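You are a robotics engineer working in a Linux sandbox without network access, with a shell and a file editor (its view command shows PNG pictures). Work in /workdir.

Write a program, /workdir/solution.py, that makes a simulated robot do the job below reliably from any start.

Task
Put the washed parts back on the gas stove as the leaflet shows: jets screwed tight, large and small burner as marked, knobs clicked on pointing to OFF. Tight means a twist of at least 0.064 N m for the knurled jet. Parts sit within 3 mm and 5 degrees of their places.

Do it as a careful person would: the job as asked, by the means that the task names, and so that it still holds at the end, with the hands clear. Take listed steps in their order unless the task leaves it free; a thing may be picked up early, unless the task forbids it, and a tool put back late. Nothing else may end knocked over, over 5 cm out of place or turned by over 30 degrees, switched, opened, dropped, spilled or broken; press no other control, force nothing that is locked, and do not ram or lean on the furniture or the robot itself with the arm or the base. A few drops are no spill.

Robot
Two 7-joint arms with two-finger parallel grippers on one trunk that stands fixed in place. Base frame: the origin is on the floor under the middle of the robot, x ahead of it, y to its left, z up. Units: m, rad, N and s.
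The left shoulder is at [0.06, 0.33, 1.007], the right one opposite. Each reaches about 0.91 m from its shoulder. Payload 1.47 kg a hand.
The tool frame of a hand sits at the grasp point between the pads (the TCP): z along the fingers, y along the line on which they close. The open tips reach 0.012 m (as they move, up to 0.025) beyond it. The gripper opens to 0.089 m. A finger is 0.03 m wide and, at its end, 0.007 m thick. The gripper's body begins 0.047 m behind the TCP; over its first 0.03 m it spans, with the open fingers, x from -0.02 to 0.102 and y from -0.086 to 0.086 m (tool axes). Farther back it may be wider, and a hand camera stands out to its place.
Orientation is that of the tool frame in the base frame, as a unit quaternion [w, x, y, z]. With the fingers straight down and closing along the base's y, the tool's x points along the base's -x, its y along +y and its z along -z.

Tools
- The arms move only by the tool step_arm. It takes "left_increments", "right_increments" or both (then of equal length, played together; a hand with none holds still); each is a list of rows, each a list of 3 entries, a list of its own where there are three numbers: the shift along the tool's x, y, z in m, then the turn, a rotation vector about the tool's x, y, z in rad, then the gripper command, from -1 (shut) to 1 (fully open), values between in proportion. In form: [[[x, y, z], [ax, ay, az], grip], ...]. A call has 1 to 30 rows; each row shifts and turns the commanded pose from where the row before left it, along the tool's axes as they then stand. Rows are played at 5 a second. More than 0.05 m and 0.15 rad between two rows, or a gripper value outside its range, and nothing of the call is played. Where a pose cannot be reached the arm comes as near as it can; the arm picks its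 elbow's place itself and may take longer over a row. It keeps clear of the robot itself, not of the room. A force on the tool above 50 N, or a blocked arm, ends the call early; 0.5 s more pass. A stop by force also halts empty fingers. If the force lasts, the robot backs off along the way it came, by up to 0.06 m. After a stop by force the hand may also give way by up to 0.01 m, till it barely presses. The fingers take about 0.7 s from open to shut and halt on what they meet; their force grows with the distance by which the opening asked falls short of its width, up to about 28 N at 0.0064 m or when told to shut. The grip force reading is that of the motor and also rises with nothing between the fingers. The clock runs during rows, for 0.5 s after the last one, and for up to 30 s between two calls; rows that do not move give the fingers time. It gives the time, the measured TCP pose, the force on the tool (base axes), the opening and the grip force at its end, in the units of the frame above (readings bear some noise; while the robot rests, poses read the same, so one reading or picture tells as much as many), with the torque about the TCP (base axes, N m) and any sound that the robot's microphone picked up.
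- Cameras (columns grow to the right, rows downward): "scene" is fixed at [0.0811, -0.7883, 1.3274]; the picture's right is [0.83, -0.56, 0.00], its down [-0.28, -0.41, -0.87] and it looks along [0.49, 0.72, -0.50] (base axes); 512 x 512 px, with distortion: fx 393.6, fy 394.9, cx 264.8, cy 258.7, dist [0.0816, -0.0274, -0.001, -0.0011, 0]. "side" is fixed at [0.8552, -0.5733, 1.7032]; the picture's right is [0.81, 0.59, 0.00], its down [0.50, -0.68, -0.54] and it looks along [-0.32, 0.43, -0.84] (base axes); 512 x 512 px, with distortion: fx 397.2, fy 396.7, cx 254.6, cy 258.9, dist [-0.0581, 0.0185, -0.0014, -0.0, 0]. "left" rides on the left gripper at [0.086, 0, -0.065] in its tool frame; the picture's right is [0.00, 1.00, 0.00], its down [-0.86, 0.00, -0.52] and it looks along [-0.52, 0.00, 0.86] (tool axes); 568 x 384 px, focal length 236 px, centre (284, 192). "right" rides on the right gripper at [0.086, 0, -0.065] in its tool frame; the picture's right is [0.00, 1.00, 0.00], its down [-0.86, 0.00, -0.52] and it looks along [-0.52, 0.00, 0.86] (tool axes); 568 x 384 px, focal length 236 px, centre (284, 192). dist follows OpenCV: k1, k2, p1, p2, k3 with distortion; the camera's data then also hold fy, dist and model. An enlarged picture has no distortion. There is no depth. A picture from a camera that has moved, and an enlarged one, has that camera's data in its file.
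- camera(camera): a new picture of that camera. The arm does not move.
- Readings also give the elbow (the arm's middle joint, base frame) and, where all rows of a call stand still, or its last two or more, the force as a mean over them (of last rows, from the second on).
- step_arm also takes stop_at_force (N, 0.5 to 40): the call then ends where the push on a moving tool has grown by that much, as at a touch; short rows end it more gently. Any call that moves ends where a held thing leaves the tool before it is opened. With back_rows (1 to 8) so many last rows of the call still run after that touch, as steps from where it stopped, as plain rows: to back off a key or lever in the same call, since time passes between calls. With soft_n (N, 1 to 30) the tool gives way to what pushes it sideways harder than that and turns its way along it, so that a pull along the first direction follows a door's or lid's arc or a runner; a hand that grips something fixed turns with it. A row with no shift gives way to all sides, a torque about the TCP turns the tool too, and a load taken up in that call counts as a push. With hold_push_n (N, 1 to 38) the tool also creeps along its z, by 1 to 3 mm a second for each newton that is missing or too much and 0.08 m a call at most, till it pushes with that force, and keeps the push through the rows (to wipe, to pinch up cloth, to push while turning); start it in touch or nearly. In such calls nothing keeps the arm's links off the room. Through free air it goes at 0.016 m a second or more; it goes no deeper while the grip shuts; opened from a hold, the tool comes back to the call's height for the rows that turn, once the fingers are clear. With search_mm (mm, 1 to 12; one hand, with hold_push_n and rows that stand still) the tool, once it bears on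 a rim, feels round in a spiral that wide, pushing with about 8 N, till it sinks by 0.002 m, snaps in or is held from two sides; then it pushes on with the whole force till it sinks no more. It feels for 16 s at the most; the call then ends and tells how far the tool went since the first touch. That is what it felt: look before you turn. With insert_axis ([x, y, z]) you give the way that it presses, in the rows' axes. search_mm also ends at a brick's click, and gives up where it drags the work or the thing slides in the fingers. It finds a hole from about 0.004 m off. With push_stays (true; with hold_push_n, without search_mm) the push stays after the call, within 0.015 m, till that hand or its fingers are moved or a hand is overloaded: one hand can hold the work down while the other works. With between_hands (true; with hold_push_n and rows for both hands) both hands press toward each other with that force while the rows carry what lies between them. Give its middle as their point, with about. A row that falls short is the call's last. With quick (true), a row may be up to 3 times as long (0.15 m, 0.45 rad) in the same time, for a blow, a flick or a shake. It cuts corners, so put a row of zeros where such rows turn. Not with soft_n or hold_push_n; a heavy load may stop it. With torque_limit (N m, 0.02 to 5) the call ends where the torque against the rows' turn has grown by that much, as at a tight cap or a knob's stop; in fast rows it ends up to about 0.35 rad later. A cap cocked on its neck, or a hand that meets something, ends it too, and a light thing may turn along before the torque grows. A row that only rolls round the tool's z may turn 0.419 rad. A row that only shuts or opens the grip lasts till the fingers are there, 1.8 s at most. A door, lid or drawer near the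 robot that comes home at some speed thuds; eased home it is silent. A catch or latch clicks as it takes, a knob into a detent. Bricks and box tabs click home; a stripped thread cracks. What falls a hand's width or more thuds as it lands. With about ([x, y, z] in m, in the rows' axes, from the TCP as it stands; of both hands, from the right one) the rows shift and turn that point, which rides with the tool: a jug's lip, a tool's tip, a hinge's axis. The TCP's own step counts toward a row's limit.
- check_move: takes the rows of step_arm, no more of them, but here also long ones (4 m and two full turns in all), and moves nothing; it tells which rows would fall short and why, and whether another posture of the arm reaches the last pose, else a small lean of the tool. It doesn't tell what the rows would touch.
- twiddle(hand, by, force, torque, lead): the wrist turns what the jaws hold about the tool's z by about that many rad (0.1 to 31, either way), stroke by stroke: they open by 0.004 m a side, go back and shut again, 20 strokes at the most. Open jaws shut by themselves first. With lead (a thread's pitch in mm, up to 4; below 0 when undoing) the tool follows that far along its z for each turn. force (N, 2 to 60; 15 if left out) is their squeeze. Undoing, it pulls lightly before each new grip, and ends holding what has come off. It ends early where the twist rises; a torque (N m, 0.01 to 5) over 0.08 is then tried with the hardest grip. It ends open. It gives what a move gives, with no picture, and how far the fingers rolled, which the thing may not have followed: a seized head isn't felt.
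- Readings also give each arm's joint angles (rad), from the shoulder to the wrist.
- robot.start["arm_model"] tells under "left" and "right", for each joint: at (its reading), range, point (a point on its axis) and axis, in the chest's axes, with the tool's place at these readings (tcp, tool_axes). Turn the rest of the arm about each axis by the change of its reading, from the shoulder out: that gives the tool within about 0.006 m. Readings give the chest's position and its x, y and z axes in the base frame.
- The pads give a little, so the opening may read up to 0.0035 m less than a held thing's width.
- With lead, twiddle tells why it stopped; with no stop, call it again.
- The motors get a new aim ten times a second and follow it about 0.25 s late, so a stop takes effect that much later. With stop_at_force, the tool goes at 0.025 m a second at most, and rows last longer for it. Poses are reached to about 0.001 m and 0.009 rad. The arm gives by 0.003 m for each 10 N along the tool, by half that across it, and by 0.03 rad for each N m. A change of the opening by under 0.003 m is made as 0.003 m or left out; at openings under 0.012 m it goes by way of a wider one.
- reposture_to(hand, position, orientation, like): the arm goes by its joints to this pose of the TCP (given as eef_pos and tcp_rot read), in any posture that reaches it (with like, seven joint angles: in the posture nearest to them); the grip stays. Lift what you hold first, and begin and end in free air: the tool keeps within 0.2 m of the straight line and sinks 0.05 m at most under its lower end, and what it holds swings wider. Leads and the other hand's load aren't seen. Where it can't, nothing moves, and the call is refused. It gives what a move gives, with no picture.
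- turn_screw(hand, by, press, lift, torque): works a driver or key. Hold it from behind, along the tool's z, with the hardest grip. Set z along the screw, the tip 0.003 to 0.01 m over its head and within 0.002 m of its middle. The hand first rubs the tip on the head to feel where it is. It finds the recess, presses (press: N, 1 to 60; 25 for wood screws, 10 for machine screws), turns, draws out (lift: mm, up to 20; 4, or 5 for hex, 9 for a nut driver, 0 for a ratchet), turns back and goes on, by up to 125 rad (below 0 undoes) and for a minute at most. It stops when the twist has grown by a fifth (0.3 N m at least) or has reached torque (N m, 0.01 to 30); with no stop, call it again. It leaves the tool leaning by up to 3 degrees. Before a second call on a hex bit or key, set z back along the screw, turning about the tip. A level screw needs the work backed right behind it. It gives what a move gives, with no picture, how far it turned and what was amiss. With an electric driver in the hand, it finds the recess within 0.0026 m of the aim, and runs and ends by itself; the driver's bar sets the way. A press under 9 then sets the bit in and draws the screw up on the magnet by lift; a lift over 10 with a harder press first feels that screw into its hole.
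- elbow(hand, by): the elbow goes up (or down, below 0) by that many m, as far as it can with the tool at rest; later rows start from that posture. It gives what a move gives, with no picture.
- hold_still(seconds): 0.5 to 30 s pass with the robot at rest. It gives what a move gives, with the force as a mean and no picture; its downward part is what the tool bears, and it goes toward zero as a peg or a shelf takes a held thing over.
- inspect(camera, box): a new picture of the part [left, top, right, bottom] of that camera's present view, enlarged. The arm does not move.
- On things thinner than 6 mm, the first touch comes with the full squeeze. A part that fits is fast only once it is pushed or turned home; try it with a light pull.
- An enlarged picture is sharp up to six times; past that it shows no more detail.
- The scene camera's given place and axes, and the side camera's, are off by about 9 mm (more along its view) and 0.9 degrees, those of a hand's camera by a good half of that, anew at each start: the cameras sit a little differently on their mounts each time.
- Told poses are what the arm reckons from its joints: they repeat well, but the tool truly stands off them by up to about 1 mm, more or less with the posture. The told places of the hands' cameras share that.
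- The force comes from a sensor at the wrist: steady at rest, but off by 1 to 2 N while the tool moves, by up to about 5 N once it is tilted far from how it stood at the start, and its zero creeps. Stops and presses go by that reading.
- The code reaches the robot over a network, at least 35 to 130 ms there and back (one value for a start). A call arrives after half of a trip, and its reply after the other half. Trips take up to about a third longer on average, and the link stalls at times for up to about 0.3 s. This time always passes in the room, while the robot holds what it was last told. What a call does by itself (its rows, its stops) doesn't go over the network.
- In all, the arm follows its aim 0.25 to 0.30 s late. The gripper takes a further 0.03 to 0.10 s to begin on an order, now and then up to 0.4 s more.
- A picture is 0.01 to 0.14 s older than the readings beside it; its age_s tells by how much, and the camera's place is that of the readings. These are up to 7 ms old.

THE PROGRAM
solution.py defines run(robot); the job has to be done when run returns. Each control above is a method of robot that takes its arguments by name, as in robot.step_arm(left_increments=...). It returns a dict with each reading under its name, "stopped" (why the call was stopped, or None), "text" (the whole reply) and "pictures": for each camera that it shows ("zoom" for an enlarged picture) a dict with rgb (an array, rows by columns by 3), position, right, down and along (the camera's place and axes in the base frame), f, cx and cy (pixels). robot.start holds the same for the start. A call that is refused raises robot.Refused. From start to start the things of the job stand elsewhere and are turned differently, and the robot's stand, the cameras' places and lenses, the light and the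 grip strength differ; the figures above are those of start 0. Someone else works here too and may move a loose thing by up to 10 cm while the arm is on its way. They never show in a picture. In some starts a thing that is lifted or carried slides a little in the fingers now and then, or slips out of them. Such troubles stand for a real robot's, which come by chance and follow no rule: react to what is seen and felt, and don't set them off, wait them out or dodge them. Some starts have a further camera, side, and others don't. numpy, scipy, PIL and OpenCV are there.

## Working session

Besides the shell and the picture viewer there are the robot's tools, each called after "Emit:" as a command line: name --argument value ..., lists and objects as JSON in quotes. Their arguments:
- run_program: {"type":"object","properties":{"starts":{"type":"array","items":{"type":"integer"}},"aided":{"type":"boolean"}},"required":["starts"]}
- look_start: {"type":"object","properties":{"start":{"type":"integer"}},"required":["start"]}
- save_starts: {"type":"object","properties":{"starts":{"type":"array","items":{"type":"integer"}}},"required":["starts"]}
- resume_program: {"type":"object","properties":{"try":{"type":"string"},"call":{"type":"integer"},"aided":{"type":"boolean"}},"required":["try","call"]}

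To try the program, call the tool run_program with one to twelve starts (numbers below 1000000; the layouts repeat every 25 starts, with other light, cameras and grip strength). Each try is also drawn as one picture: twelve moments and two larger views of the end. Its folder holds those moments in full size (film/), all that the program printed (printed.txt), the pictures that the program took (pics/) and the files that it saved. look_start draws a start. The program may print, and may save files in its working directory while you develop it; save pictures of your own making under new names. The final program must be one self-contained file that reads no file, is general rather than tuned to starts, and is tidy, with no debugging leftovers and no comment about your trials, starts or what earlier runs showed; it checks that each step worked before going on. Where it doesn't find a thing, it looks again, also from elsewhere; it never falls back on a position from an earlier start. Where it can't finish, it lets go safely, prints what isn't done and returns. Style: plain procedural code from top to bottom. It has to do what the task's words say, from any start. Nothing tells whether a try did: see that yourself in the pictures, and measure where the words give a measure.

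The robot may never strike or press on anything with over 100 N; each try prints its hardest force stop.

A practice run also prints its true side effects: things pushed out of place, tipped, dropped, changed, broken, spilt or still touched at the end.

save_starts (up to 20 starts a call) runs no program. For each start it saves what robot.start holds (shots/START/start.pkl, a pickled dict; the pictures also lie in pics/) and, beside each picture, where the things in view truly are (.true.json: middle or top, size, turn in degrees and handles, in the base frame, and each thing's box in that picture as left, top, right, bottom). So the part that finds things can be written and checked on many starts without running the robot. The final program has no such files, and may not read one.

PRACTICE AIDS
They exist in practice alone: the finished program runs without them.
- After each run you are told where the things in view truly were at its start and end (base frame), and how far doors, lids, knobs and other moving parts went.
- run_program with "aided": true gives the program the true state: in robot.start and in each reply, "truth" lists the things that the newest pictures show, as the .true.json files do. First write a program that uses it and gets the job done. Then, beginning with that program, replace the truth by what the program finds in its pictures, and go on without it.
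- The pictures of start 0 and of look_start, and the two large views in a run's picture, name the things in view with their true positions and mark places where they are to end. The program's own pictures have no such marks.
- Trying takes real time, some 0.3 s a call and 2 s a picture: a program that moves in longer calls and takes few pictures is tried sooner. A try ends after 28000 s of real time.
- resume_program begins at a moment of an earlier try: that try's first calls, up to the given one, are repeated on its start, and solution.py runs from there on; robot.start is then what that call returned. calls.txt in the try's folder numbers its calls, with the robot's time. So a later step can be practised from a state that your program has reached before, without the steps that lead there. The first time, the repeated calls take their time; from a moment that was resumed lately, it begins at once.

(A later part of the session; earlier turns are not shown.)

```bash
cd /workdir && cat p1_head.py p2_vision.py
```

```text
"""Put the washed parts back on the two-burner gas stove, in the order of its leaflet."""
import contextlib
import functools
import itertools

import cv2
import numpy as np
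from scipy.optimize import least_squares
from scipy.spatial.transform import Rotation

MM = 0.001
UP = np.array([0.0, 0.0, 1.0])
CELL = 2 * MM  # of the height map
HEADROOM = 0.012  # between the travelling hand or its load and the things under it

# The robot.
FULL_OPENING = 0.0888
MAX_STRETCH = 0.638  # shoulder to wrist; the straight arm measures 0.649
MAX_TWIST = 160  # degrees between the camera's side of the hand and the way out from the shoulder
CAMERA_AT = np.array([0.086, 0.0, -0.065])  # tool frame
CAMERA_LOOKS = np.array([-0.5182, 0.0, 0.8553])
LOOK_DOWN = 31.2  # tilt of the tool at which its camera looks straight down

# Shapes in mm. A part's frame has its origin in the middle of its underside and z up its axis.
# "outline" is the cut (radius, height) of the turned body, "blocks" are (x0, x1, y0, y1, z0, z1).
SHAPES = {
    "post": dict(outline=[(0, 0), (13, 0), (13, 13), (12, 14), (5.1, 14), (4.1, 13), (4.1, 3), (0, 3)]),
    "stem": dict(outline=[(0, 0), (3, 0), (3, 15.2), (2.2, 16), (0, 16)]),
    "jet": dict(outline=[(0, 0), (2.8, 0), (3.5, 0.7), (3.5, 5.5), (6.5, 5.5), (7.2, 6.6), (7.2, 16.4), (6.5, 17.5),
                         (0.7, 17.5), (0.7, 16), (0, 16)]),
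    "dish": dict(outline=[(13.8, 0), (68, 0), (68, 13), (66.2, 13), (63.6, 4), (13.8, 3)]),
    "large base": dict(outline=[(13.7, 0), (18, 0), (18, 19), (29, 25), (29, 30), (23.4, 30), (23.4, 33), (22.4, 34),
                                (21.4, 34), (20.7, 30), (13.7, 30)]),
    "small base": dict(outline=[(13.7, 0), (18, 0), (18, 19), (22, 25), (22, 30), (16.4, 30), (16.4, 33), (15.4, 34),
                                (14.4, 34), (13.7, 30)]),
    "large ring": dict(outline=[(24.8, 0), (28.8, 0), (29, 10.2), (28.2, 11), (24.8, 11), (24.1, 10.2), (24.1, 0.7)]),
    "small ring": dict(outline=[(17.8, 0), (21.8, 0), (22, 10.2), (21.2, 11), (17.8, 11), (17.1, 10.2), (17.1, 0.7)]),
    "large cap": dict(outline=[(0, 0), (22.2, 0), (23.4, 1.2), (23.4, 5.7), (29.4, 5.7), (29.4, 10.4), (28.4, 11.6),
                               (0, 11.7)]),
    "small cap": dict(outline=[(0, 0), (15.2, 0), (16.4, 1.2), (16.4, 5.7), (22.4, 5.7), (22.4, 10.4), (21.4, 11.6),
                               (0, 11.7)]),
    "support": dict(outline=[(69.2, 1), (75.8, 1), (75.8, 8), (69.2, 8)],
                    blocks=[(22, 76, -3.5, 3.5, 56, 64), (69.5, 76, -3.5, 3.5, 8, 64)], copies=4),
    "knob": dict(outline=[(4.2, 0), (18, 0), (18, 6), (16.9, 7.1), (0, 7.1), (0, 6), (3.3, 6), (3.3, 0.9)],
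                 blocks=[(-16.5, 16.5, -4.9, 4.9, 7.1, 20.9), (2.6, 15.2, -1.9, 1.9, 20.9, 21.1)]),
}
# Where a part's colour is judged: radius and height as shares of its own.
SKINS = dict(jet=(0.4, 0.6), dish=(0.6, 0.3), base=(0.88, 0.88), ring=(0.91, 1.0), cap=(0.88, 1.0), support=(0.95, 0.12),
             knob=(0.7, 0.36))

# The stove, in its own frame: the origin lies on its top between the burners, x points to its back.
WORKTOP_GUESS = 0.74  # where the search for the stove begins; the height is then measured
FREE_AIR = WORKTOP_GUESS + 0.26  # from this height on the hand is well above everything
TABLE, MAT = -0.068, -0.058
POSTS = [(0, 0.0917, 0), (0, -0.0917, 0)]
STEMS = [(-0.126, 0.046, 0), (-0.126, -0.046, 0)]
LABELS = [(-0.13, 0.13, 0), (-0.13, -0.13, 0)]
# Flat things round it as (x0, x1, y0, y1, top): mat, jet holder, gas inlet and the stove's body.
SLABS = [(-0.244, 0.106, -0.485, 0.485, MAT), (-0.222, -0.196, -0.042, 0.042, MAT + 0.006),
         (0.08, 0.1, -0.16, -0.11, -0.015), (-0.159, 0.081, -0.19, 0.19, 0.0)]
LEAFLET = (0.12, 0.33)  # it leans back from behind this x, within this y to either side
STOPOVERS = [(-0.125, 0.165), (-0.125, -0.165), (-0.11, 0.12), (-0.11, -0.12), (-0.08, 0.0)]

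# Ways to search the worktop: the camera's places, the levels on which parts are sought, and how far round the mat.
FIRST_SEARCH = dict(rows=(-0.25, -0.1, 0.03), columns=(0.36, 0.12, -0.12, -0.36), height=0.31, levels=[MAT], reach=0.06)
WIDE_SEARCH = dict(rows=(-0.33, -0.2, -0.07, 0.06), columns=(0.48, 0.24, 0.04, -0.04, -0.24, -0.48), height=0.26,
                   levels=[MAT, 0], reach=0.16)

STOCK = {"support": 2, "dish": 2, "large base": 1, "small base": 1, "large ring": 1, "small ring": 1, "large cap": 1,
         "small cap": 1, "knob": 2, "jet": 2}

# How each part is held (mm, degrees): the band of heights that the pads should cover, how low a finger may reach
# (within what span of its middle), the tilts of the tool against the part's axis, the width between the pads, where
# they sit (along the tool's x and y) if off the axis, and the turns of the whole grip (about the part's x and z).
GRIPS = dict(
    jet=dict(band=(6, 16), lowest=4.2, tilts=(0, 10, 20, 30, -10, 86, 90, 176, 180, -176), width=15),
    dish=dict(band=(7, 13), lowest=5.5, tilts=(0,), width=5, off=[(0, 66), (0, -66)]),
    base=dict(band=(25, 30), lowest=10, tilts=(0, 10, 20, 30, 40, -10)),
    ring=dict(band=(2, 10), lowest=1.5, tilts=(0, 10, 17, 24, 30, -10)),
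    cap=dict(band=(6, 10.5), lowest=1.5, tilts=(0, 10, 17, 24, 30, -10)),
    support=dict(band=(56, 64), lowest=44, tilts=(0, 10, 20, 30, 40, 50), width=7, off=[(-45, 0)]),
    knob=dict(band=(16, 21.5), lowest=15.5, tilts=(0,), width=10, turns=[(0, 0), (0, 180)]),
)
# Grips that only serve to get a part out of an awkward place, to a stopover on the stove's top.
MAKESHIFT_GRIPS = dict(
    jet=[dict(band=(8, 15), lowest=-20, tilts=(-20, 62, 74, 106, 118, 152, 164, -164), width=15),
         dict(band=(-2.5, 2.5), lowest=-6, tilts=(0,), width=17.5, off=[(0, -8.75)], turns=[(90, 0)])],
    knob=[dict(band=(16, 21.5), lowest=15.5, span=4.5, tilts=(12, -12, 24, -24), width=10, turns=[(0, 0), (0, 180)]),
          dict(band=(2, 6), lowest=1.2, tilts=(0, 12), width=36, turns=[(0, yaw) for yaw in range(0, 360, 30)])],
)

# How each part sits on the stove (mm): the piece it goes on or round, the height of its underside over the stove's
# top, and how far above that place it first meets the piece.
SEATS = dict(jet=("post", 11.3, 3), dish=("post", 0, 26), base=("post", 3, 23), ring=("base", 33, 4), cap=("ring", 38.3, 6),
             support=("dish", -1, 52), knob=("stem", 3, 13))
JET_PITCH, JET_TURNS = 1 * MM, 3
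TIGHT = 0.075  # N m
NUDGES = [(0, 0), (0, 0), (1.5, 0), (-1.5, 0), (0, 1.5), (0, -1.5)]  # mm, tried in turn if a part jams on its way down
MAX_TRIES = 8  # moves of a part toward one seat
LOOK_BACK = dict(support=0.03, dish=0.05)
# The edge scores from which a fit counts: for a part that is searched for, and for one seen just where it is expected.
SURE = dict(jet=0.33, dish=0.48, base=0.39, ring=0.36, cap=0.42, support=0.41, knob=0.35)
LIKELY = dict(jet=0.25, dish=0.33, base=0.3, ring=0.28, cap=0.25, support=0.38, knob=0.3)


# ---------------------------------------------------------------- geometry

def turn(vector):
    return Rotation.from_rotvec(vector).as_matrix()


def unit(v):
    return v / np.maximum(np.linalg.norm(v, axis=-1, keepdims=True), 1e-12)


def swing(a, b):
    """The shortest rotation that takes direction a to direction b."""
    axis = np.cross(a, b)
    if np.linalg.norm(axis) < 1e-9:
        return np.eye(3) if a @ b > 0 else turn(np.pi * unit(np.cross(a, [0.6, 0.8, 0.1])))
    return turn(unit(axis) * np.arctan2(np.linalg.norm(axis), a @ b))


def lean(rot):
    """Angle in degrees between a part's axis and the vertical."""
    return np.degrees(np.arccos(np.clip(rot[2, 2], -1, 1)))


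def tip_reach(opening):
    """How far the finger tips reach beyond the TCP at this opening."""
    return np.sqrt(0.055 ** 2 - (opening / 2 - 0.009) ** 2) - 0.030


def lattice(low, high, step):
    """Points that fill a box, its faces included."""
    ticks = [np.linspace(a, b, int(np.ceil(abs(b - a) / step - 1e-6)) + 1) for a, b in zip(low, high)]
    return np.stack(np.meshgrid(*ticks), axis=-1).reshape(-1, 3)


def make_model(shape):
    """Edge points with their tangents, and a look-up table of the solid, for one shape."""
    outline = np.array(shape["outline"], float) * MM
    radius, height = outline.max(axis=0)
    points, tangents, blocks, cloud = [], [], [], []
    for first, second in zip(outline, np.roll(outline, 1, axis=0)):
        for r, h in np.linspace(first, second, int(np.linalg.norm(first - second) / (3 * MM)) + 1, endpoint=False):
            a = np.linspace(0, 2 * np.pi, int(r / (0.5 * MM)) + 12, endpoint=False)
            cloud.append(np.c_[r * np.cos(a), r * np.sin(a), np.full(len(a), h)])
    for r, h in outline[outline[:, 0] > 0]:
        a = np.linspace(0, 2 * np.pi, int(np.clip(90 * np.sqrt(r / radius), 16, 90)), endpoint=False)
        points.append(np.c_[r * np.cos(a), r * np.sin(a), np.full(len(a), h)])
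        tangents.append(np.c_[-np.sin(a), np.cos(a), np.zeros(len(a))])
    copies = shape.get("copies", 1)
    for block in np.array(shape.get("blocks", []), float).reshape(-1, 3, 2) * MM:
        height = max(height, block[2, 1])
        for k in range(copies):
            spin = turn(UP * 2 * np.pi * k / copies)
            low, high = np.sort(spin @ block, axis=1).T
            blocks.append((low, high))
            cloud.append(lattice(low, high, 3 * MM))
            for axis in range(3):
                count = int((high - low)[axis] / (radius / 12))
                for corner in range(4 * (count > 1)):
                    edge = np.tile(low, (count, 1))
                    edge[:, axis] += (high - low)[axis] * (np.arange(count) + 0.5) / count
                    for other, upper in (((axis + 1) % 3, corner & 1), ((axis + 2) % 3, corner & 2)):
                        if upper:
                            edge[:, other] = high[other]
                    points.append(edge)
                    tangents.append(np.tile(np.eye(3)[axis], (count, 1)))
    solid = np.zeros((int(height / 1e-4) + 6, int(radius / 1e-4) + 6), np.uint8)
    cv2.fillPoly(solid, [np.round(outline / 1e-4).astype(np.int32) + [0, 1]], 1)
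    walls = [(a, b) for a, b in zip(outline, outline[1:]) if b[1] - a[1] > 3 * MM and abs(a[0] - b[0]) < MM]
    return dict(points=np.vstack(points), tangents=np.vstack(tangents), blocks=blocks, walls=walls,
                cloud=np.vstack(cloud), solid=cv2.erode(solid, np.ones((5, 5))) > 0, radius=radius, height=height)


MODELS = {kind: make_model(shape) for kind, shape in SHAPES.items()}


def middle(part):
    return part["pos"] + part["rot"][:, 2] * MODELS[part["kind"]]["height"] / 2


def blocked(points, eye, low, high):
    """Which of the lines from the points to the eye pass through the box."""
    ray = eye - points + 1e-12
    a, b = (low - points) / ray, (high - points) / ray
    return np.maximum(np.minimum(a, b).max(axis=1), 0) < np.minimum(np.maximum(a, b).min(axis=1), 1)


def behind_stove(stove, points, eye):
    """Which of the points the stove's body hides from the eye."""
    x0, x1, y0, y1, top = SLABS[-1]
    points, eye = (points - stove["pos"]) @ stove["rot"], (eye - stove["pos"]) @ stove["rot"]
    return blocked(points, eye, np.array([x0, y0, MAT]), np.array([x1, y1, top - 4 * MM]))


def visible_edges(part, view):
    """The part's edge points and tangents (base frame) that neither the part, the stove nor the fingers hide."""
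    model = MODELS[part["kind"]]
    eye = (view["eye"] - part["pos"]) @ part["rot"]
    points, tangents = [model["points"]], [model["tangents"]]
    bearing, distance = np.arctan2(eye[1], eye[0]), np.hypot(eye[0], eye[1])
    for (r, h0), (_, h1) in model["walls"]:
        if distance > r + 0.15 * abs(eye[2]):
            h = np.linspace(h0, h1, 2 + int(10 * (h1 - h0) / model["radius"] * distance / np.linalg.norm(eye)))[1:-1]
            for a in bearing + np.arccos(r / distance) * np.array([-1, 1]):
                points.append(np.c_[np.full(len(h), r * np.cos(a)), np.full(len(h), r * np.sin(a)), h])
                tangents.append(np.tile(UP, (len(h), 1)))
    points, tangents = np.vstack(points), np.vstack(tangents)
    depth = min(2 * model["radius"] + model["height"], 1.2 * model["height"] / max(abs(unit(eye)[2]), 0.05))
    ray = points[:, None] + unit(eye - points)[:, None] * (depth * np.linspace(0.1, 1, 36) ** 2)[:, None]
    rows, cols = model["solid"].shape
    seen = ~model["solid"][np.clip(ray[..., 2] / 1e-4 + 1, 0, rows - 1).astype(int),
                           np.minimum(np.hypot(ray[..., 0], ray[..., 1]) / 1e-4, cols - 1).astype(int)].any(axis=1)
    points, tangents = points[seen], tangents[seen]
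    for low, high in model["blocks"]:
        seen = ~blocked(points, eye, low + 1e-4, high - 1e-4)
        points, tangents = points[seen], tangents[seen]
    points, tangents = part["pos"] + points @ part["rot"].T, tangents @ part["rot"].T
    tcp, rot = view["tool"]
    local, eye = (points - tcp) @ rot, (view["eye"] - tcp) @ rot
    half, tip = view["opening"] / 2, tip_reach(view["opening"])
    seen = ~behind_stove(view["stove"], points, view["eye"]) if view["stove"] else np.ones(len(points), bool)
    for side in (-1, 1):
        for outer, end in ((0.008, tip), (0.016, tip - 0.007), (0.045, tip - 0.04)):
            y0, y1 = sorted((side * half, side * (half + outer)))
            seen &= ~blocked(local, eye, np.array([-0.016, y0, -0.08]), np.array([0.016, y1, end]))
    return points[seen], tangents[seen]


# ---------------------------------------------------------------- pictures

def mounted(picture, mount):
    """The camera's true place and axes, given how it sits off its told mount (shift, turn)."""
    axes = Rotation.from_matrix(np.array([picture["right"], picture["down"], picture["along"]])).as_matrix()
    return np.asarray(picture["position"]) + mount[:3] @ axes, turn(mount[3:]) @ axes


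def project(view, points):
    d = (points - view["eye"]) @ view["axes"].T
    return d[..., :2] / np.maximum(d[..., 2:], 1e-3) * view["f"] + view["centre"]


def on_level(view, pixels, z):
    """Where the sight lines through the pixels meet the level z."""
    d = (np.asarray(pixels, float) - view["centre"]) / view["f"]
    ray = d @ view["axes"][:2] + view["axes"][2]
    return view["eye"] + ray * (z - view["eye"][2]) / np.minimum(ray[..., 2:], -1e-3)


def colours(view, points):
    """The picture's colours at the points; nan for those outside it."""
    pixels = project(view, points).reshape(len(points), -1, 2).astype(np.float32)
    found = cv2.remap(view["smooth"], pixels, None, cv2.INTER_LINEAR, borderValue=[np.nan] * 3)
    return found.reshape(points.shape)


def make_view(picture, hand):
    """A picture by the hand's camera with its edge points, found to a fraction of a pixel."""
    smooth = cv2.GaussianBlur(picture["rgb"].astype(np.float32), (0, 0), 0.9)
    gx, gy = cv2.Sobel(smooth, cv2.CV_32F, 1, 0) / 8, cv2.Sobel(smooth, cv2.CV_32F, 0, 1) / 8
    a, b = (gx * gx - gy * gy).sum(axis=2), 2 * (gx * gy).sum(axis=2)
    a, b = cv2.GaussianBlur(a, (0, 0), 0.6), cv2.GaussianBlur(b, (0, 0), 0.6)
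    size, angle = np.sqrt(np.hypot(a, b)), np.arctan2(b, a) / 2
    normal = np.dstack([np.cos(angle), np.sin(angle)])
    grid = np.dstack(np.meshgrid(*(np.arange(n, dtype=np.float32) for n in size.shape[::-1])))
    ahead, behind = (cv2.remap(size, grid + s * normal, None, cv2.INTER_LINEAR) for s in (1, -1))
    noise = max(float(np.median(size)), 0.5)
    ridge = (size >= ahead) & (size > behind) & (size > 2 * noise)
    ridge[:2] = ridge[-2:] = ridge[:, :2] = ridge[:, -2:] = False
    size, ahead, behind, normal = size[ridge], ahead[ridge], behind[ridge], normal[ridge]
    spots = grid[ridge] + normal * (0.5 * (behind - ahead) / (ahead + behind - 2 * size))[:, None]
    index = np.zeros(ridge.shape, np.float32)
    index[ridge] = 1 + np.arange(len(spots))
    index = np.where(ridge, index, cv2.dilate(index, np.ones((2, 2)))).astype(int)
    eye, axes = mounted(picture, hand["mount"])
    return dict(picture=picture, smooth=smooth, eye=eye + hand["bias"], axes=axes, f=picture["f"],
                centre=np.array([picture["cx"], picture["cy"]]) - 0.5, index=index,
                tool=(hand["at"], hand["axes"]), opening=hand["opening"], stove=hand["stove"],
                spots=np.vstack([[0, 0], spots]), normals=np.vstack([[1, 0], normal]),
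                weights=np.r_[0, 1 - (2 * noise / size) ** 1.2])


def match_edges(view, points, tangents, spread):
    """For each model edge point: how far along its normal the picture's edges lie, and how sure that is."""
    pixels = project(view, points)
    rows, cols = view["index"].shape
    inside = (pixels > 3).all(axis=1) & (pixels < [cols - 4, rows - 4]).all(axis=1)
    points, tangents, pixels = points[inside], tangents[inside], pixels[inside]
    along = unit(project(view, points + 1e-4 * tangents) - pixels)
    normal = np.c_[-along[:, 1], along[:, 0]]
    local = (points - view["eye"]) @ view["axes"].T
    scale = view["f"] / local[:, 2]
    sigma = max(spread * view["f"] / np.linalg.norm(local.sum(axis=0) / max(len(local), 1) + 1e-3), 0.8)
    steps = np.arange(-np.ceil(2.3 * sigma), np.ceil(2.3 * sigma) + 1)
    probe = np.rint(pixels[:, None] + normal[:, None] * steps[:, None]).astype(int)
    hit = view["index"][np.clip(probe[..., 1], 0, rows - 1), np.clip(probe[..., 0], 0, cols - 1)]
    i, j = np.nonzero(hit)
    hit = hit[i, j]
    gap = ((view["spots"][hit] - pixels[i]) * normal[i]).sum(axis=1)
    agree = (view["normals"][hit] * normal[i]).sum(axis=1) ** 2
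    weight = view["weights"][hit] * agree ** 12 * np.exp(-0.5 * (gap / sigma) ** 2)
    total = np.bincount(i, weight, len(points))
    best = np.zeros(len(points))
    np.maximum.at(best, i, weight)
    offset = np.bincount(i, weight * gap, len(points)) / (total + 1e-9)
    slope = np.c_[normal, -(normal * local[:, :2]).sum(axis=1) / local[:, 2]] @ view["axes"]
    return points, slope, offset / scale, best, scale / sigma


def edge_score(part, views):
    """Share (0 to 1) of the part's visible edges that the pictures show where they should be."""
    found = [match_edges(view, *visible_edges(part, view), 0.2 * MM)[3] for view in views]
    found = np.concatenate(found)
    return found.sum() / max(len(found), 40)


def settle(part, views, spread, slack, frame=np.eye(3)):
    """Slide a part's model onto the edges in the pictures, from about `spread` away.

    slack holds how far it may well be off along and about the frame's x, y and z."""
    part = dict(part)
    both = np.kron(np.eye(2), frame)
    firmness = both / np.maximum(np.array(slack, float), 1e-6) ** 2 @ both.T
    moved = np.zeros(6)
    while True:
        edges = [visible_edges(part, view) for view in views]
        for _ in range(3):
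            centre = middle(part)
            lhs, rhs = firmness, -firmness @ moved
            for view, (points, tangents) in zip(views, edges):
                points, slope, offset, sure, sharpness = match_edges(view, points, tangents, spread)
                jacobian = np.c_[slope, np.cross(points - centre, slope)]
                weighted = jacobian * (0.3 * sure * sharpness ** 2)[:, None]
                lhs, rhs = lhs + weighted.T @ jacobian, rhs + weighted.T @ offset
            step = 1.3 * np.linalg.solve(lhs + 0.3 * firmness, rhs)
            moved += step
            spin = turn(step[3:])
            part.update(pos=centre + step[:3] + spin @ (part["pos"] - centre), rot=spin @ part["rot"])
            edges = [(centre + step[:3] + (p - centre) @ spin.T, t @ spin.T) for p, t in edges]
        if spread < 0.16 * MM:
            part["score"] = edge_score(part, views)
            return part
        spread *= 0.55


def fit(guesses, views, spread, slack, frame=np.eye(3)):
    """The best fit from several guesses, polished by small shakes out of near misses."""
    best = max((settle(guess, views, spread, slack, frame) for guess in guesses), key=lambda p: p["score"])
    axes = views[-1]["axes"]
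    for shift in np.vstack([axes[:2], -axes[:2], 3 * axes[2], -3 * axes[2]]) * 0.8 * MM:
        shift = frame @ (shift @ frame * (np.array(slack[:3]) > 0.5 * MM))
        other = settle(dict(best, pos=best["pos"] + shift), views, 0.4 * MM, slack, frame)
        if other["score"] > best["score"]:
            best = other
    return best


def edge_maps(view, cell):
    """Coarse maps of where the picture has edges, one map for each of twelve directions."""
    store = view.setdefault("maps", {})
    if cell not in store:
        rows, cols = view["index"].shape
        maps = np.zeros((12, rows // cell + 1, cols // cell + 1), np.float32)
        u, v = np.clip((view["spots"] + 0.5) // cell, 0, None).astype(int).T
        angle = np.arctan2(view["normals"][:, 1], view["normals"][:, 0])
        for k in range(12):
            np.maximum.at(maps[k], (v, u), view["weights"] * np.cos(angle - k * np.pi / 12) ** 24)
            maps[k] = 0.75 * cv2.dilate(maps[k], np.ones((3, 3))) + 0.25 * cv2.dilate(maps[k], np.ones((2, 2)))
        store[cell] = maps
    return store[cell]


def sightings(guess, view, radius, count=1, level=True):
    """The best places, within the radius, to which the guess can be shifted to fit the picture's edges.

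    With level it keeps its height; without, it keeps its distance from the camera."""
    centre = middle(guess)
    depth = (centre - view["eye"]) @ view["axes"][2]
    points, tangents = visible_edges(guess, view)
    if len(points) < 20 or depth < 0.03:
        return []
    points, tangents = points[::1 + len(points) // 220], tangents[::1 + len(points) // 220]
    cell = max(1, int(round(0.7 * MM * view["f"] / depth)))
    maps = edge_maps(view, cell)
    pixels = project(view, points)
    along = project(view, points + 1e-4 * tangents) - pixels
    bins = np.rint(np.arctan2(along[:, 0], -along[:, 1]) * 12 / np.pi).astype(int) % 12
    home = project(view, centre)
    offsets = np.rint((pixels - home) / cell).astype(int)
    span = radius * view["f"] / depth
    u0, v0 = np.maximum((home - span) // cell, 0).astype(int)
    u1, v1 = np.minimum((home + span) // cell + 1, maps.shape[:0:-1]).astype(int)
    pad = np.abs(offsets).max()
    if u1 <= u0 or v1 <= v0 or pad > 600:
        return []
    maps = np.pad(maps, ((0, 0), (pad, pad), (pad, pad)))
    votes = np.zeros((v1 - v0, u1 - u0), np.float32)
    for k, (du, dv) in zip(bins, offsets + pad):
        votes += maps[k, v0 + dv:v1 + dv, u0 + du:u1 + du]
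    votes = cv2.GaussianBlur(votes, (0, 0), 0.7) / len(bins)
    found = []
    for _ in range(count):
        _, score, _, (u, v) = cv2.minMaxLoc(votes)
        cv2.circle(votes, (u, v), 5, 0, -1)
        pixel = (np.array([u + u0, v + v0]) + 0.5) * cell - 0.5
        if level:
            shift = on_level(view, pixel, centre[2]) - centre
        else:
            shift = (pixel - home) / view["f"] * depth @ view["axes"][:2]
        found.append(dict(guess, pos=guess["pos"] + shift, score=score))
    return found
```

```bash
cd /workdir && cat p3_motion.py p4_find.py
```

```text
# ---------------------------------------------------------------- arm motion

class Trouble(Exception):
    """A step did not work out."""


def tool_rot(heading, tilt):
    """Fingers down with the camera's side toward the heading, then the tips swung that way by the tilt (degrees)."""
    return turn(UP * np.radians(heading)) @ np.diag([1.0, -1.0, -1.0]) @ turn([0, np.radians(tilt), 0])


def heading_of(rot):
    return np.degrees(np.arctan2(rot[0, 1], -rot[1, 1]))


def tilt_of(rot):
    return np.degrees(np.arctan2(rot[2, 0], -rot[2, 2]))


def wrapped(angle):
    return (angle + 180) % 360 - 180


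def outward(hand, point):
    """The heading from the hand's shoulder to a point."""
    return np.degrees(np.arctan2(point[1] - hand["shoulder"][1], point[0] - hand["shoulder"][0]))


def dot(a, b):
    return (a * b).sum(axis=-1, keepdims=True)


def posture(hand, pos, rot):
    """For tool poses: the distance from shoulder to wrist, and the wrist's swivel, bend and twist in degrees."""
    z = rot[..., 2]
    flange = pos - 0.2467 * z - hand["shoulder"]
    forearm = flange
    stretch = np.linalg.norm(flange - 0.076 * unit(flange - dot(flange, z) * z), axis=-1)
    for _ in range(3):
        ahead = unit(forearm - dot(forearm, z) * z)
        wrist = flange - 0.076 * ahead
        span = np.linalg.norm(wrist, axis=-1, keepdims=True)
        dip = np.arccos(np.clip((0.0347 + span ** 2) / (0.7024 * span), -1, 1)) + 0.2225
        dip -= np.arcsin(wrist[..., 2:] / span)
        out = unit(wrist * [1, 1, 0])
        forearm, under = out * np.cos(dip) - UP * np.sin(dip), -out * np.sin(dip) - UP * np.cos(dip)
    swivel = np.arctan2(dot(z, np.cross(UP, out)), dot(z, under))
    bend = np.arccos(np.clip(dot(z, forearm), -1, 1))
    twist = np.arctan2(dot(ahead, rot[..., 1]), dot(ahead, rot[..., 0]))
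    return (stretch, *np.degrees([swivel, bend, twist])[..., 0])


def strain(hand, pos, rot):
    """How awkward tool poses are for the arm: about 0 when easy, infinite when out of its reach."""
    stretch, swivel, bend, twist = posture(hand, pos, rot)
    cost = (np.maximum(stretch - 0.6, 0) / 0.06) ** 2 + (np.maximum(35 - bend, 0) / 20) ** 2
    cost += (twist / 150) ** 2 + (swivel / 130) ** 2
    within = (stretch > 0.24) & (stretch < MAX_STRETCH) & (bend > 15) & (abs(swivel) < 125) & (abs(twist) < MAX_TWIST)
    return np.where(within, cost, np.inf)


def within_reach(hand, pos, rot):
    """The position, drawn in toward the shoulder if the arm would fall short of it."""
    inward = unit((hand["shoulder"] - pos) * [1, 1, 0])
    for _ in range(10):
        excess = posture(hand, pos, rot)[0] - MAX_STRETCH - 3 * MM
        if excess < 0.1 * MM:
            break
        pos = pos + excess * inward
    return pos


def read(hand, reply):
    """Take over the readings of a reply."""
    name = hand["name"]
    w, x, y, z = reply[name + "_tcp_rot"]
    hand.update(at=reply[name + "_eef_pos"] + hand["bias"], axes=Rotation.from_quat([x, y, z, w]).as_matrix(),
                opening=reply[name + "_width"], force=np.array(reply[name + "_wrist_force"], float),
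                torque=np.array(reply[name + "_wrist_torque"], float), joints=reply[name + "_joint angles"],
                reply=reply)


def resync(hand, share=1.0):
    """Draw the pose that the hand is believed to be told toward the one that it reads."""
    error = Rotation.from_matrix(hand["axes"] @ hand["rot"].T).as_rotvec()
    hand["pos"] = hand["pos"] + share * (hand["at"] - hand["pos"])
    hand["rot"] = turn(share * error) @ hand["rot"]


def grip_for(opening):
    return float(np.clip(2 * opening / FULL_OPENING - 1, -1, 1))


def play(hand, poses, **options):
    """Take the hand through closely spaced poses. Returns False if it was stopped or fell short."""
    steps = []
    for (pos0, rot0), (pos, rot) in zip([(hand["pos"], hand["rot"])] + poses, poses):
        spin = Rotation.from_matrix(rot @ rot0.T).as_rotvec()
        count = int(max(np.linalg.norm(pos - pos0) / 0.045, np.linalg.norm(spin) / 0.149)) + 1
        steps += [(pos - (pos - pos0) * t, turn(-spin * t) @ rot) for t in np.arange(count)[::-1] / count]
    for first in range(0, len(steps), 30):
        rows, start = [], hand["pos"]
        for pos, rot in steps[first:first + 30]:
            rows.append([(hand["rot"].T @ (pos - hand["pos"])).tolist(),
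                         Rotation.from_matrix(hand["rot"].T @ rot).as_rotvec().tolist(), hand["grip"]])
            hand["pos"], hand["rot"] = pos, rot
        reply = hand["robot"].step_arm(**{hand["name"] + "_increments": rows}, **options)
        read(hand, reply)
        trace(hand, "play", len(rows), options)
        if reply["stopped"] or "out of reach" in reply["text"]:
            way = unit(hand["pos"] - start)
            on_line = start + way * ((hand["at"] - start) @ way)
            told = hand["rot"]
            resync(hand)
            if "stop_at_force" in options and np.linalg.norm(on_line - hand["at"]) < 3 * MM:
                hand["pos"], hand["rot"] = on_line, told
            return False
    return True


def line(hand, pos, rot=None, step=0.035, start=None):
    """Poses along a straight line, as far as the arm reaches; the wrist turns the way that keeps clear of its stop."""
    pos0, rot0 = start or (hand["pos"], hand["rot"])
    rot = rot0 if rot is None else rot
    twist0 = wrapped(heading_of(rot0) - outward(hand, pos0))
    if np.allclose(rot0, hand["rot"]):
        twist0 += 360 * np.round((hand["side"] * np.degrees(hand["joints"][6]) - twist0) / 360)
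    sweep = outward(hand, pos) + wrapped(heading_of(rot) - outward(hand, pos)) - outward(hand, pos0) - twist0
    spin = UP * np.radians(0 if rot is rot0 else sweep)
    rest = Rotation.from_matrix((turn(spin) @ rot0).T @ rot).as_rotvec()
    count = int(max(np.linalg.norm(pos - pos0) / step, (np.linalg.norm(spin) + np.linalg.norm(rest)) / 0.145)) + 1
    poses = [(pos0 + (pos - pos0) * t, turn(spin * t) @ rot0 @ turn(rest * t)) for t in np.arange(1, count + 1) / count]
    return [(within_reach(hand, *pose), pose[1]) for pose in poses]


def ways_to(hand, pos, rot):
    """Lists of poses that lead to a pose: the straight way, then ways with the tool more and more upright meanwhile."""
    start = (hand["pos"], hand["rot"])
    yield [start] + line(hand, pos, rot, 0.03)
    for most in (35, 20, 0):
        first, last = ((p, tool_rot(heading_of(r), min(tilt_of(r), most))) for p, r in (start, (pos, rot)))
        yield [start] + line(hand, *first) + line(hand, *last, 0.03, first) + line(hand, pos, rot, 0.03, last)


def least_bend(hand, poses):
    """How near to straight the wrist comes at these poses; passing through straight would flip it over."""
    return posture(hand, *map(np.array, zip(*poses)))[2].min()


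def follow(hand, *legs, free=True):
    """Move along lists of poses, with a pause after each, and come to rest; free tells that nothing holds the hand."""
    poses = [pose for leg in legs for pose in leg + leg[-1:]]
    if not play(hand, poses + poses[-1:] * 2):
        raise Trouble("the %s arm was stopped on its way" % hand["name"])
    if free and np.linalg.norm(hand["at"] - hand["pos"]) > 1.5 * MM:
        resync(hand, 0.5)


def move(hand, pos, rot=None, step=0.035):
    follow(hand, line(hand, pos, rot, step))


def rise(hand, z):
    """Go straight up to that height, if the hand is lower."""
    if hand["pos"][2] < z:
        move(hand, np.r_[hand["pos"][:2], z], step=0.02)


def feel(hand, pos, force, step):
    """Go straight up or down to a position until something pushes back. Returns whether it got there."""
    plumb = (np.r_[pos[:2], hand["pos"][2]], hand["rot"])
    return play(hand, line(hand, pos, step=step, start=plumb), stop_at_force=force)


def elbow_out(hand):
    """How far the elbow stands to the side of the upright plane through shoulder and wrist."""
    out = unit((hand["at"] - 0.25 * hand["axes"][:, 2] - hand["shoulder"]) * [1, 1, 0])
    return np.cross(UP, out) @ (hand["reply"][hand["name"] + "_elbow"] - hand["shoulder"])


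def unwind(hand, limit):
    """Restore the arm's usual posture, elbow on top, if the upper arm has turned past the limit; posture() counts on it."""
    robot, side = hand["robot"], hand["side"]
    if hand["holds"]:
        if abs(elbow_out(hand)) > 0.1:
            read(hand, robot.elbow(hand=hand["name"], by=0.2))
            trace(hand, "play", 0, "ELBOW")
    elif abs(hand["joints"][2]) > limit or hand["joints"][5] < 0:
        if hand["pos"][2] < FREE_AIR:
            play(hand, line(hand, np.r_[hand["pos"][:2], FREE_AIR], step=0.02))
        if hand["pos"][2] > FREE_AIR - 0.08:
            pos, rot = hand["pos"], hand["rot"]
            _, swivel, bend, twist = posture(hand, pos, rot)
            like = np.radians([-side * outward(hand, pos - 0.25 * rot[:, 2]), 15, 0, 110, -side * swivel, bend, side * twist])
            with contextlib.suppress(robot.Refused):
                read(hand, robot.reposture_to(hand=hand["name"], position=(pos - hand["bias"]).tolist(), like=like.tolist(),
                                              orientation=np.roll(Rotation.from_matrix(rot).as_quat(), 1).tolist()))
                resync(hand)
            trace(hand, "play", 0, "REPOSTURE")


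def fly(hand, pos, rot):
    """Make a long move through free air."""
    unwind(hand, 0.3)
    move(hand, pos, rot)


def set_jaws(hand, opening):
    """Open the jaws that wide, or with 0 shut them on what lies between."""
    hand["grip"] = grip_for(opening)
    play(hand, [(hand["pos"], hand["rot"])] * 2)


def photograph(hand, point, radius):
    """An enlarged view of what lies within the radius of a point, through the hand's camera."""
    rot = hand["axes"]
    told = dict(position=hand["at"] + rot @ CAMERA_AT, right=rot[:, 1], along=rot @ CAMERA_LOOKS,
                down=np.cross(rot @ CAMERA_LOOKS, rot[:, 1]))
    eye, axes = mounted(told, hand["mount"])
    local = axes @ (point - eye)
    rows, cols = hand["lens"]["rgb"].shape[:2]
    scale = hand["lens"]["f"] / max(local[2], 0.03)
    half = np.clip(radius * scale * np.linalg.norm(local) / max(local[2], 0.03), rows / 12, rows / 2)
    half = np.array([half * cols / rows, half])
    centre = np.clip(local[:2] * scale + [hand["lens"]["cx"], hand["lens"]["cy"]], half, [cols, rows] - half)
    box = np.clip(np.rint(np.r_[centre - half, centre + half]), 0, [cols, rows, cols, rows])
    picture = hand["robot"].inspect(camera=hand["name"], box=[int(n) for n in box])["pictures"]["zoom"]
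    return make_view(picture, hand)


def aimed(point, rot, distance):
    """The TCP position at which the hand's camera looks at the point from that distance."""
    return point - rot @ (CAMERA_AT + CAMERA_LOOKS * distance)


def make_hand(robot, name):
    start = robot.start
    shoulder = np.array(start["chest position"]) + start["arm_model"][name]["point"][1]
    hand = dict(robot=robot, name=name, side=1 if name == "left" else -1, shoulder=shoulder, grip=1.0,
                mount=np.zeros(6), bias=np.zeros(3), centre=0.0, lens=start["pictures"][name], stove=None, holds=None)
    read(hand, start)
    hand.update(pos=hand["at"], rot=hand["axes"])
    return hand


# ---------------------------------------------------------------- recognising parts

def family(kind):
    return kind.split()[-1]


def placed(part, points):
    """Points given in the part's frame, in the base frame."""
    return part["pos"] + np.asarray(points) @ part["rot"].T


def apart(a, b):
    """Horizontal distance between two points."""
    return np.linalg.norm((a - b)[:2])


def lowest(part):
    return placed(part, MODELS[part["kind"]]["points"])[:, 2].min()


def resting(kind, spot, rot):
    """A part turned that way with its middle over the spot and its lowest point on the spot's level."""
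    part = dict(kind=kind, pos=np.zeros(3), rot=rot)
    return dict(part, pos=spot - np.r_[middle(part)[:2], lowest(part)])


def circle(part, radius, height):
    """Points round the part's axis; radius and height are shares of the part's own."""
    model, a = MODELS[part["kind"]], np.linspace(0, 2 * np.pi, 24, endpoint=False)
    return placed(part, np.c_[np.cos(a), np.sin(a), np.ones(24)]
                  * [radius * model["radius"], radius * model["radius"], height * model["height"]])


def yellowness(rgb):
    return rgb @ [-0.55, 1.0, -0.45] / (rgb.mean(axis=-1) + 10)


def merit(part, view):
    """The fit's edge score, cut down where the colours are not those of such a part."""
    name = family(part["kind"])
    skin = colours(view, circle(part, *SKINS[name]))
    skin = skin[~np.isnan(skin[:, 0])]
    if len(skin) < 12:
        return 0.0
    brass = np.percentile(yellowness(skin), 65) - np.percentile(yellowness(view["smooth"][::8, ::8]), [25, 50])
    fits = brass[0] > 0.04 if name in ("jet", "ring") else brass[1] < 0.05
    if name == "cap":
        inner, outer = (colours(view, circle(part, radius, 1.0)) + 10 for radius in (0.35, 0.8))
        fits = fits and np.median(np.abs(np.log(np.nan_to_num(inner / outer, nan=1.0)))) < 0.25
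    return part["score"] * (1.0 if fits else 0.3)


def with_pointer(knob, view):
    """The knob with its frame turned so that the white mark lies on its x; its score is cut down if it shows none."""
    def contrast(guess):
        x, y = np.meshgrid(np.linspace(6, 13, 8), [-3.6, 0, 3.6])
        left, mark, right = np.nan_to_num(colours(view, placed(guess, np.dstack([x, y, 0 * x + 21]) * MM))).mean(axis=(1, 2))
        return mark - (left + right) / 2

    knob = max(knob, dict(knob, rot=knob["rot"] @ turn(UP * np.pi)), key=contrast)
    return knob if contrast(knob) > 45 else dict(knob, score=0.3 * knob["score"])


def poses_of(kind, spot, fine):
    """Ways in which a part may lie at a spot: few for a first search, more for a fine one."""
    if kind == "jet":
        rots = [np.eye(3), turn([np.pi, 0, 0])]
        rots += [turn(UP * np.radians(a)) @ turn([0, np.pi / 2, 0]) for a in range(0, 360, 20 if fine else 45)]
    else:
        yaws = dict(support=range(0, 90, 6 if fine else 15), knob=range(0, 180, 15 if fine else 45)).get(kind, [0])
        slopes = [5] if MODELS[kind]["radius"] > 0.05 else [13, 25] if fine else [20]
        tilts = [np.eye(3)] + [turn(np.radians(slope) * axis) for slope in slopes
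                               for axis in np.array([(1, 0, 0), (0, 1, 0), (-1, 0, 0), (0, -1, 0)])]
        rots = [tilt @ turn(UP * np.radians(yaw)) for tilt in tilts for yaw in yaws]
    return [resting(kind, spot, rot) for rot in rots]


def likely_spots(kind, view, spot, radius, count):
    """Where, within the radius of a spot and on its level, a wide view seems to show such a part."""
    if kind == "jet":
        brass = yellowness(view["smooth"])
        _, _, stats, centres = cv2.connectedComponentsWithStats((brass > np.median(brass) + 0.06).astype(np.uint8))
        sizes = stats[:, 2:4].max(axis=1) * (view["eye"][2] - spot[2]) / view["f"]
        return [np.r_[on_level(view, centre, spot[2] + 0.008)[:2], spot[2]]
                for centre, size in zip(centres, sizes) if 0.008 < size < 0.03]
    spots = []
    found = [part for guess in poses_of(kind, spot, False) for part in sightings(guess, view, radius, count)]
    for part in sorted(found, key=lambda p: -merit(p, view)):
        if merit(part, view) > 0.21 and all(apart(middle(part), s) > MODELS[kind]["radius"] for s in spots):
            spots.append(np.r_[middle(part)[:2], spot[2]])
    return spots[:count]


def identify(kind, view, spot, radius):
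    """The best fit of such a part to a close view, in any pose within the radius of the spot; its score tells how good."""
    guesses = [part for guess in poses_of(kind, spot, True) for part in sightings(guess, view, radius)]
    guesses = sorted(guesses, key=lambda p: -merit(p, view))[:6]
    if not guesses:
        return dict(resting(kind, spot, np.eye(3)), score=0.0)
    part = fit(guesses, [view], MM, [3 * MM, 3 * MM, 6 * MM, 0.15, 0.15, 0.15])
    part["score"] = merit(part, view)
    return with_pointer(part, view) if kind == "knob" else part


def refit(part, views, radius, slack):
    """A part whose pose is roughly known, fitted anew."""
    guesses = [part] + sightings(part, views[-1], radius, 2, level=slack[2] == 0)
    return fit(guesses, views, 0.8 * MM, slack)
```

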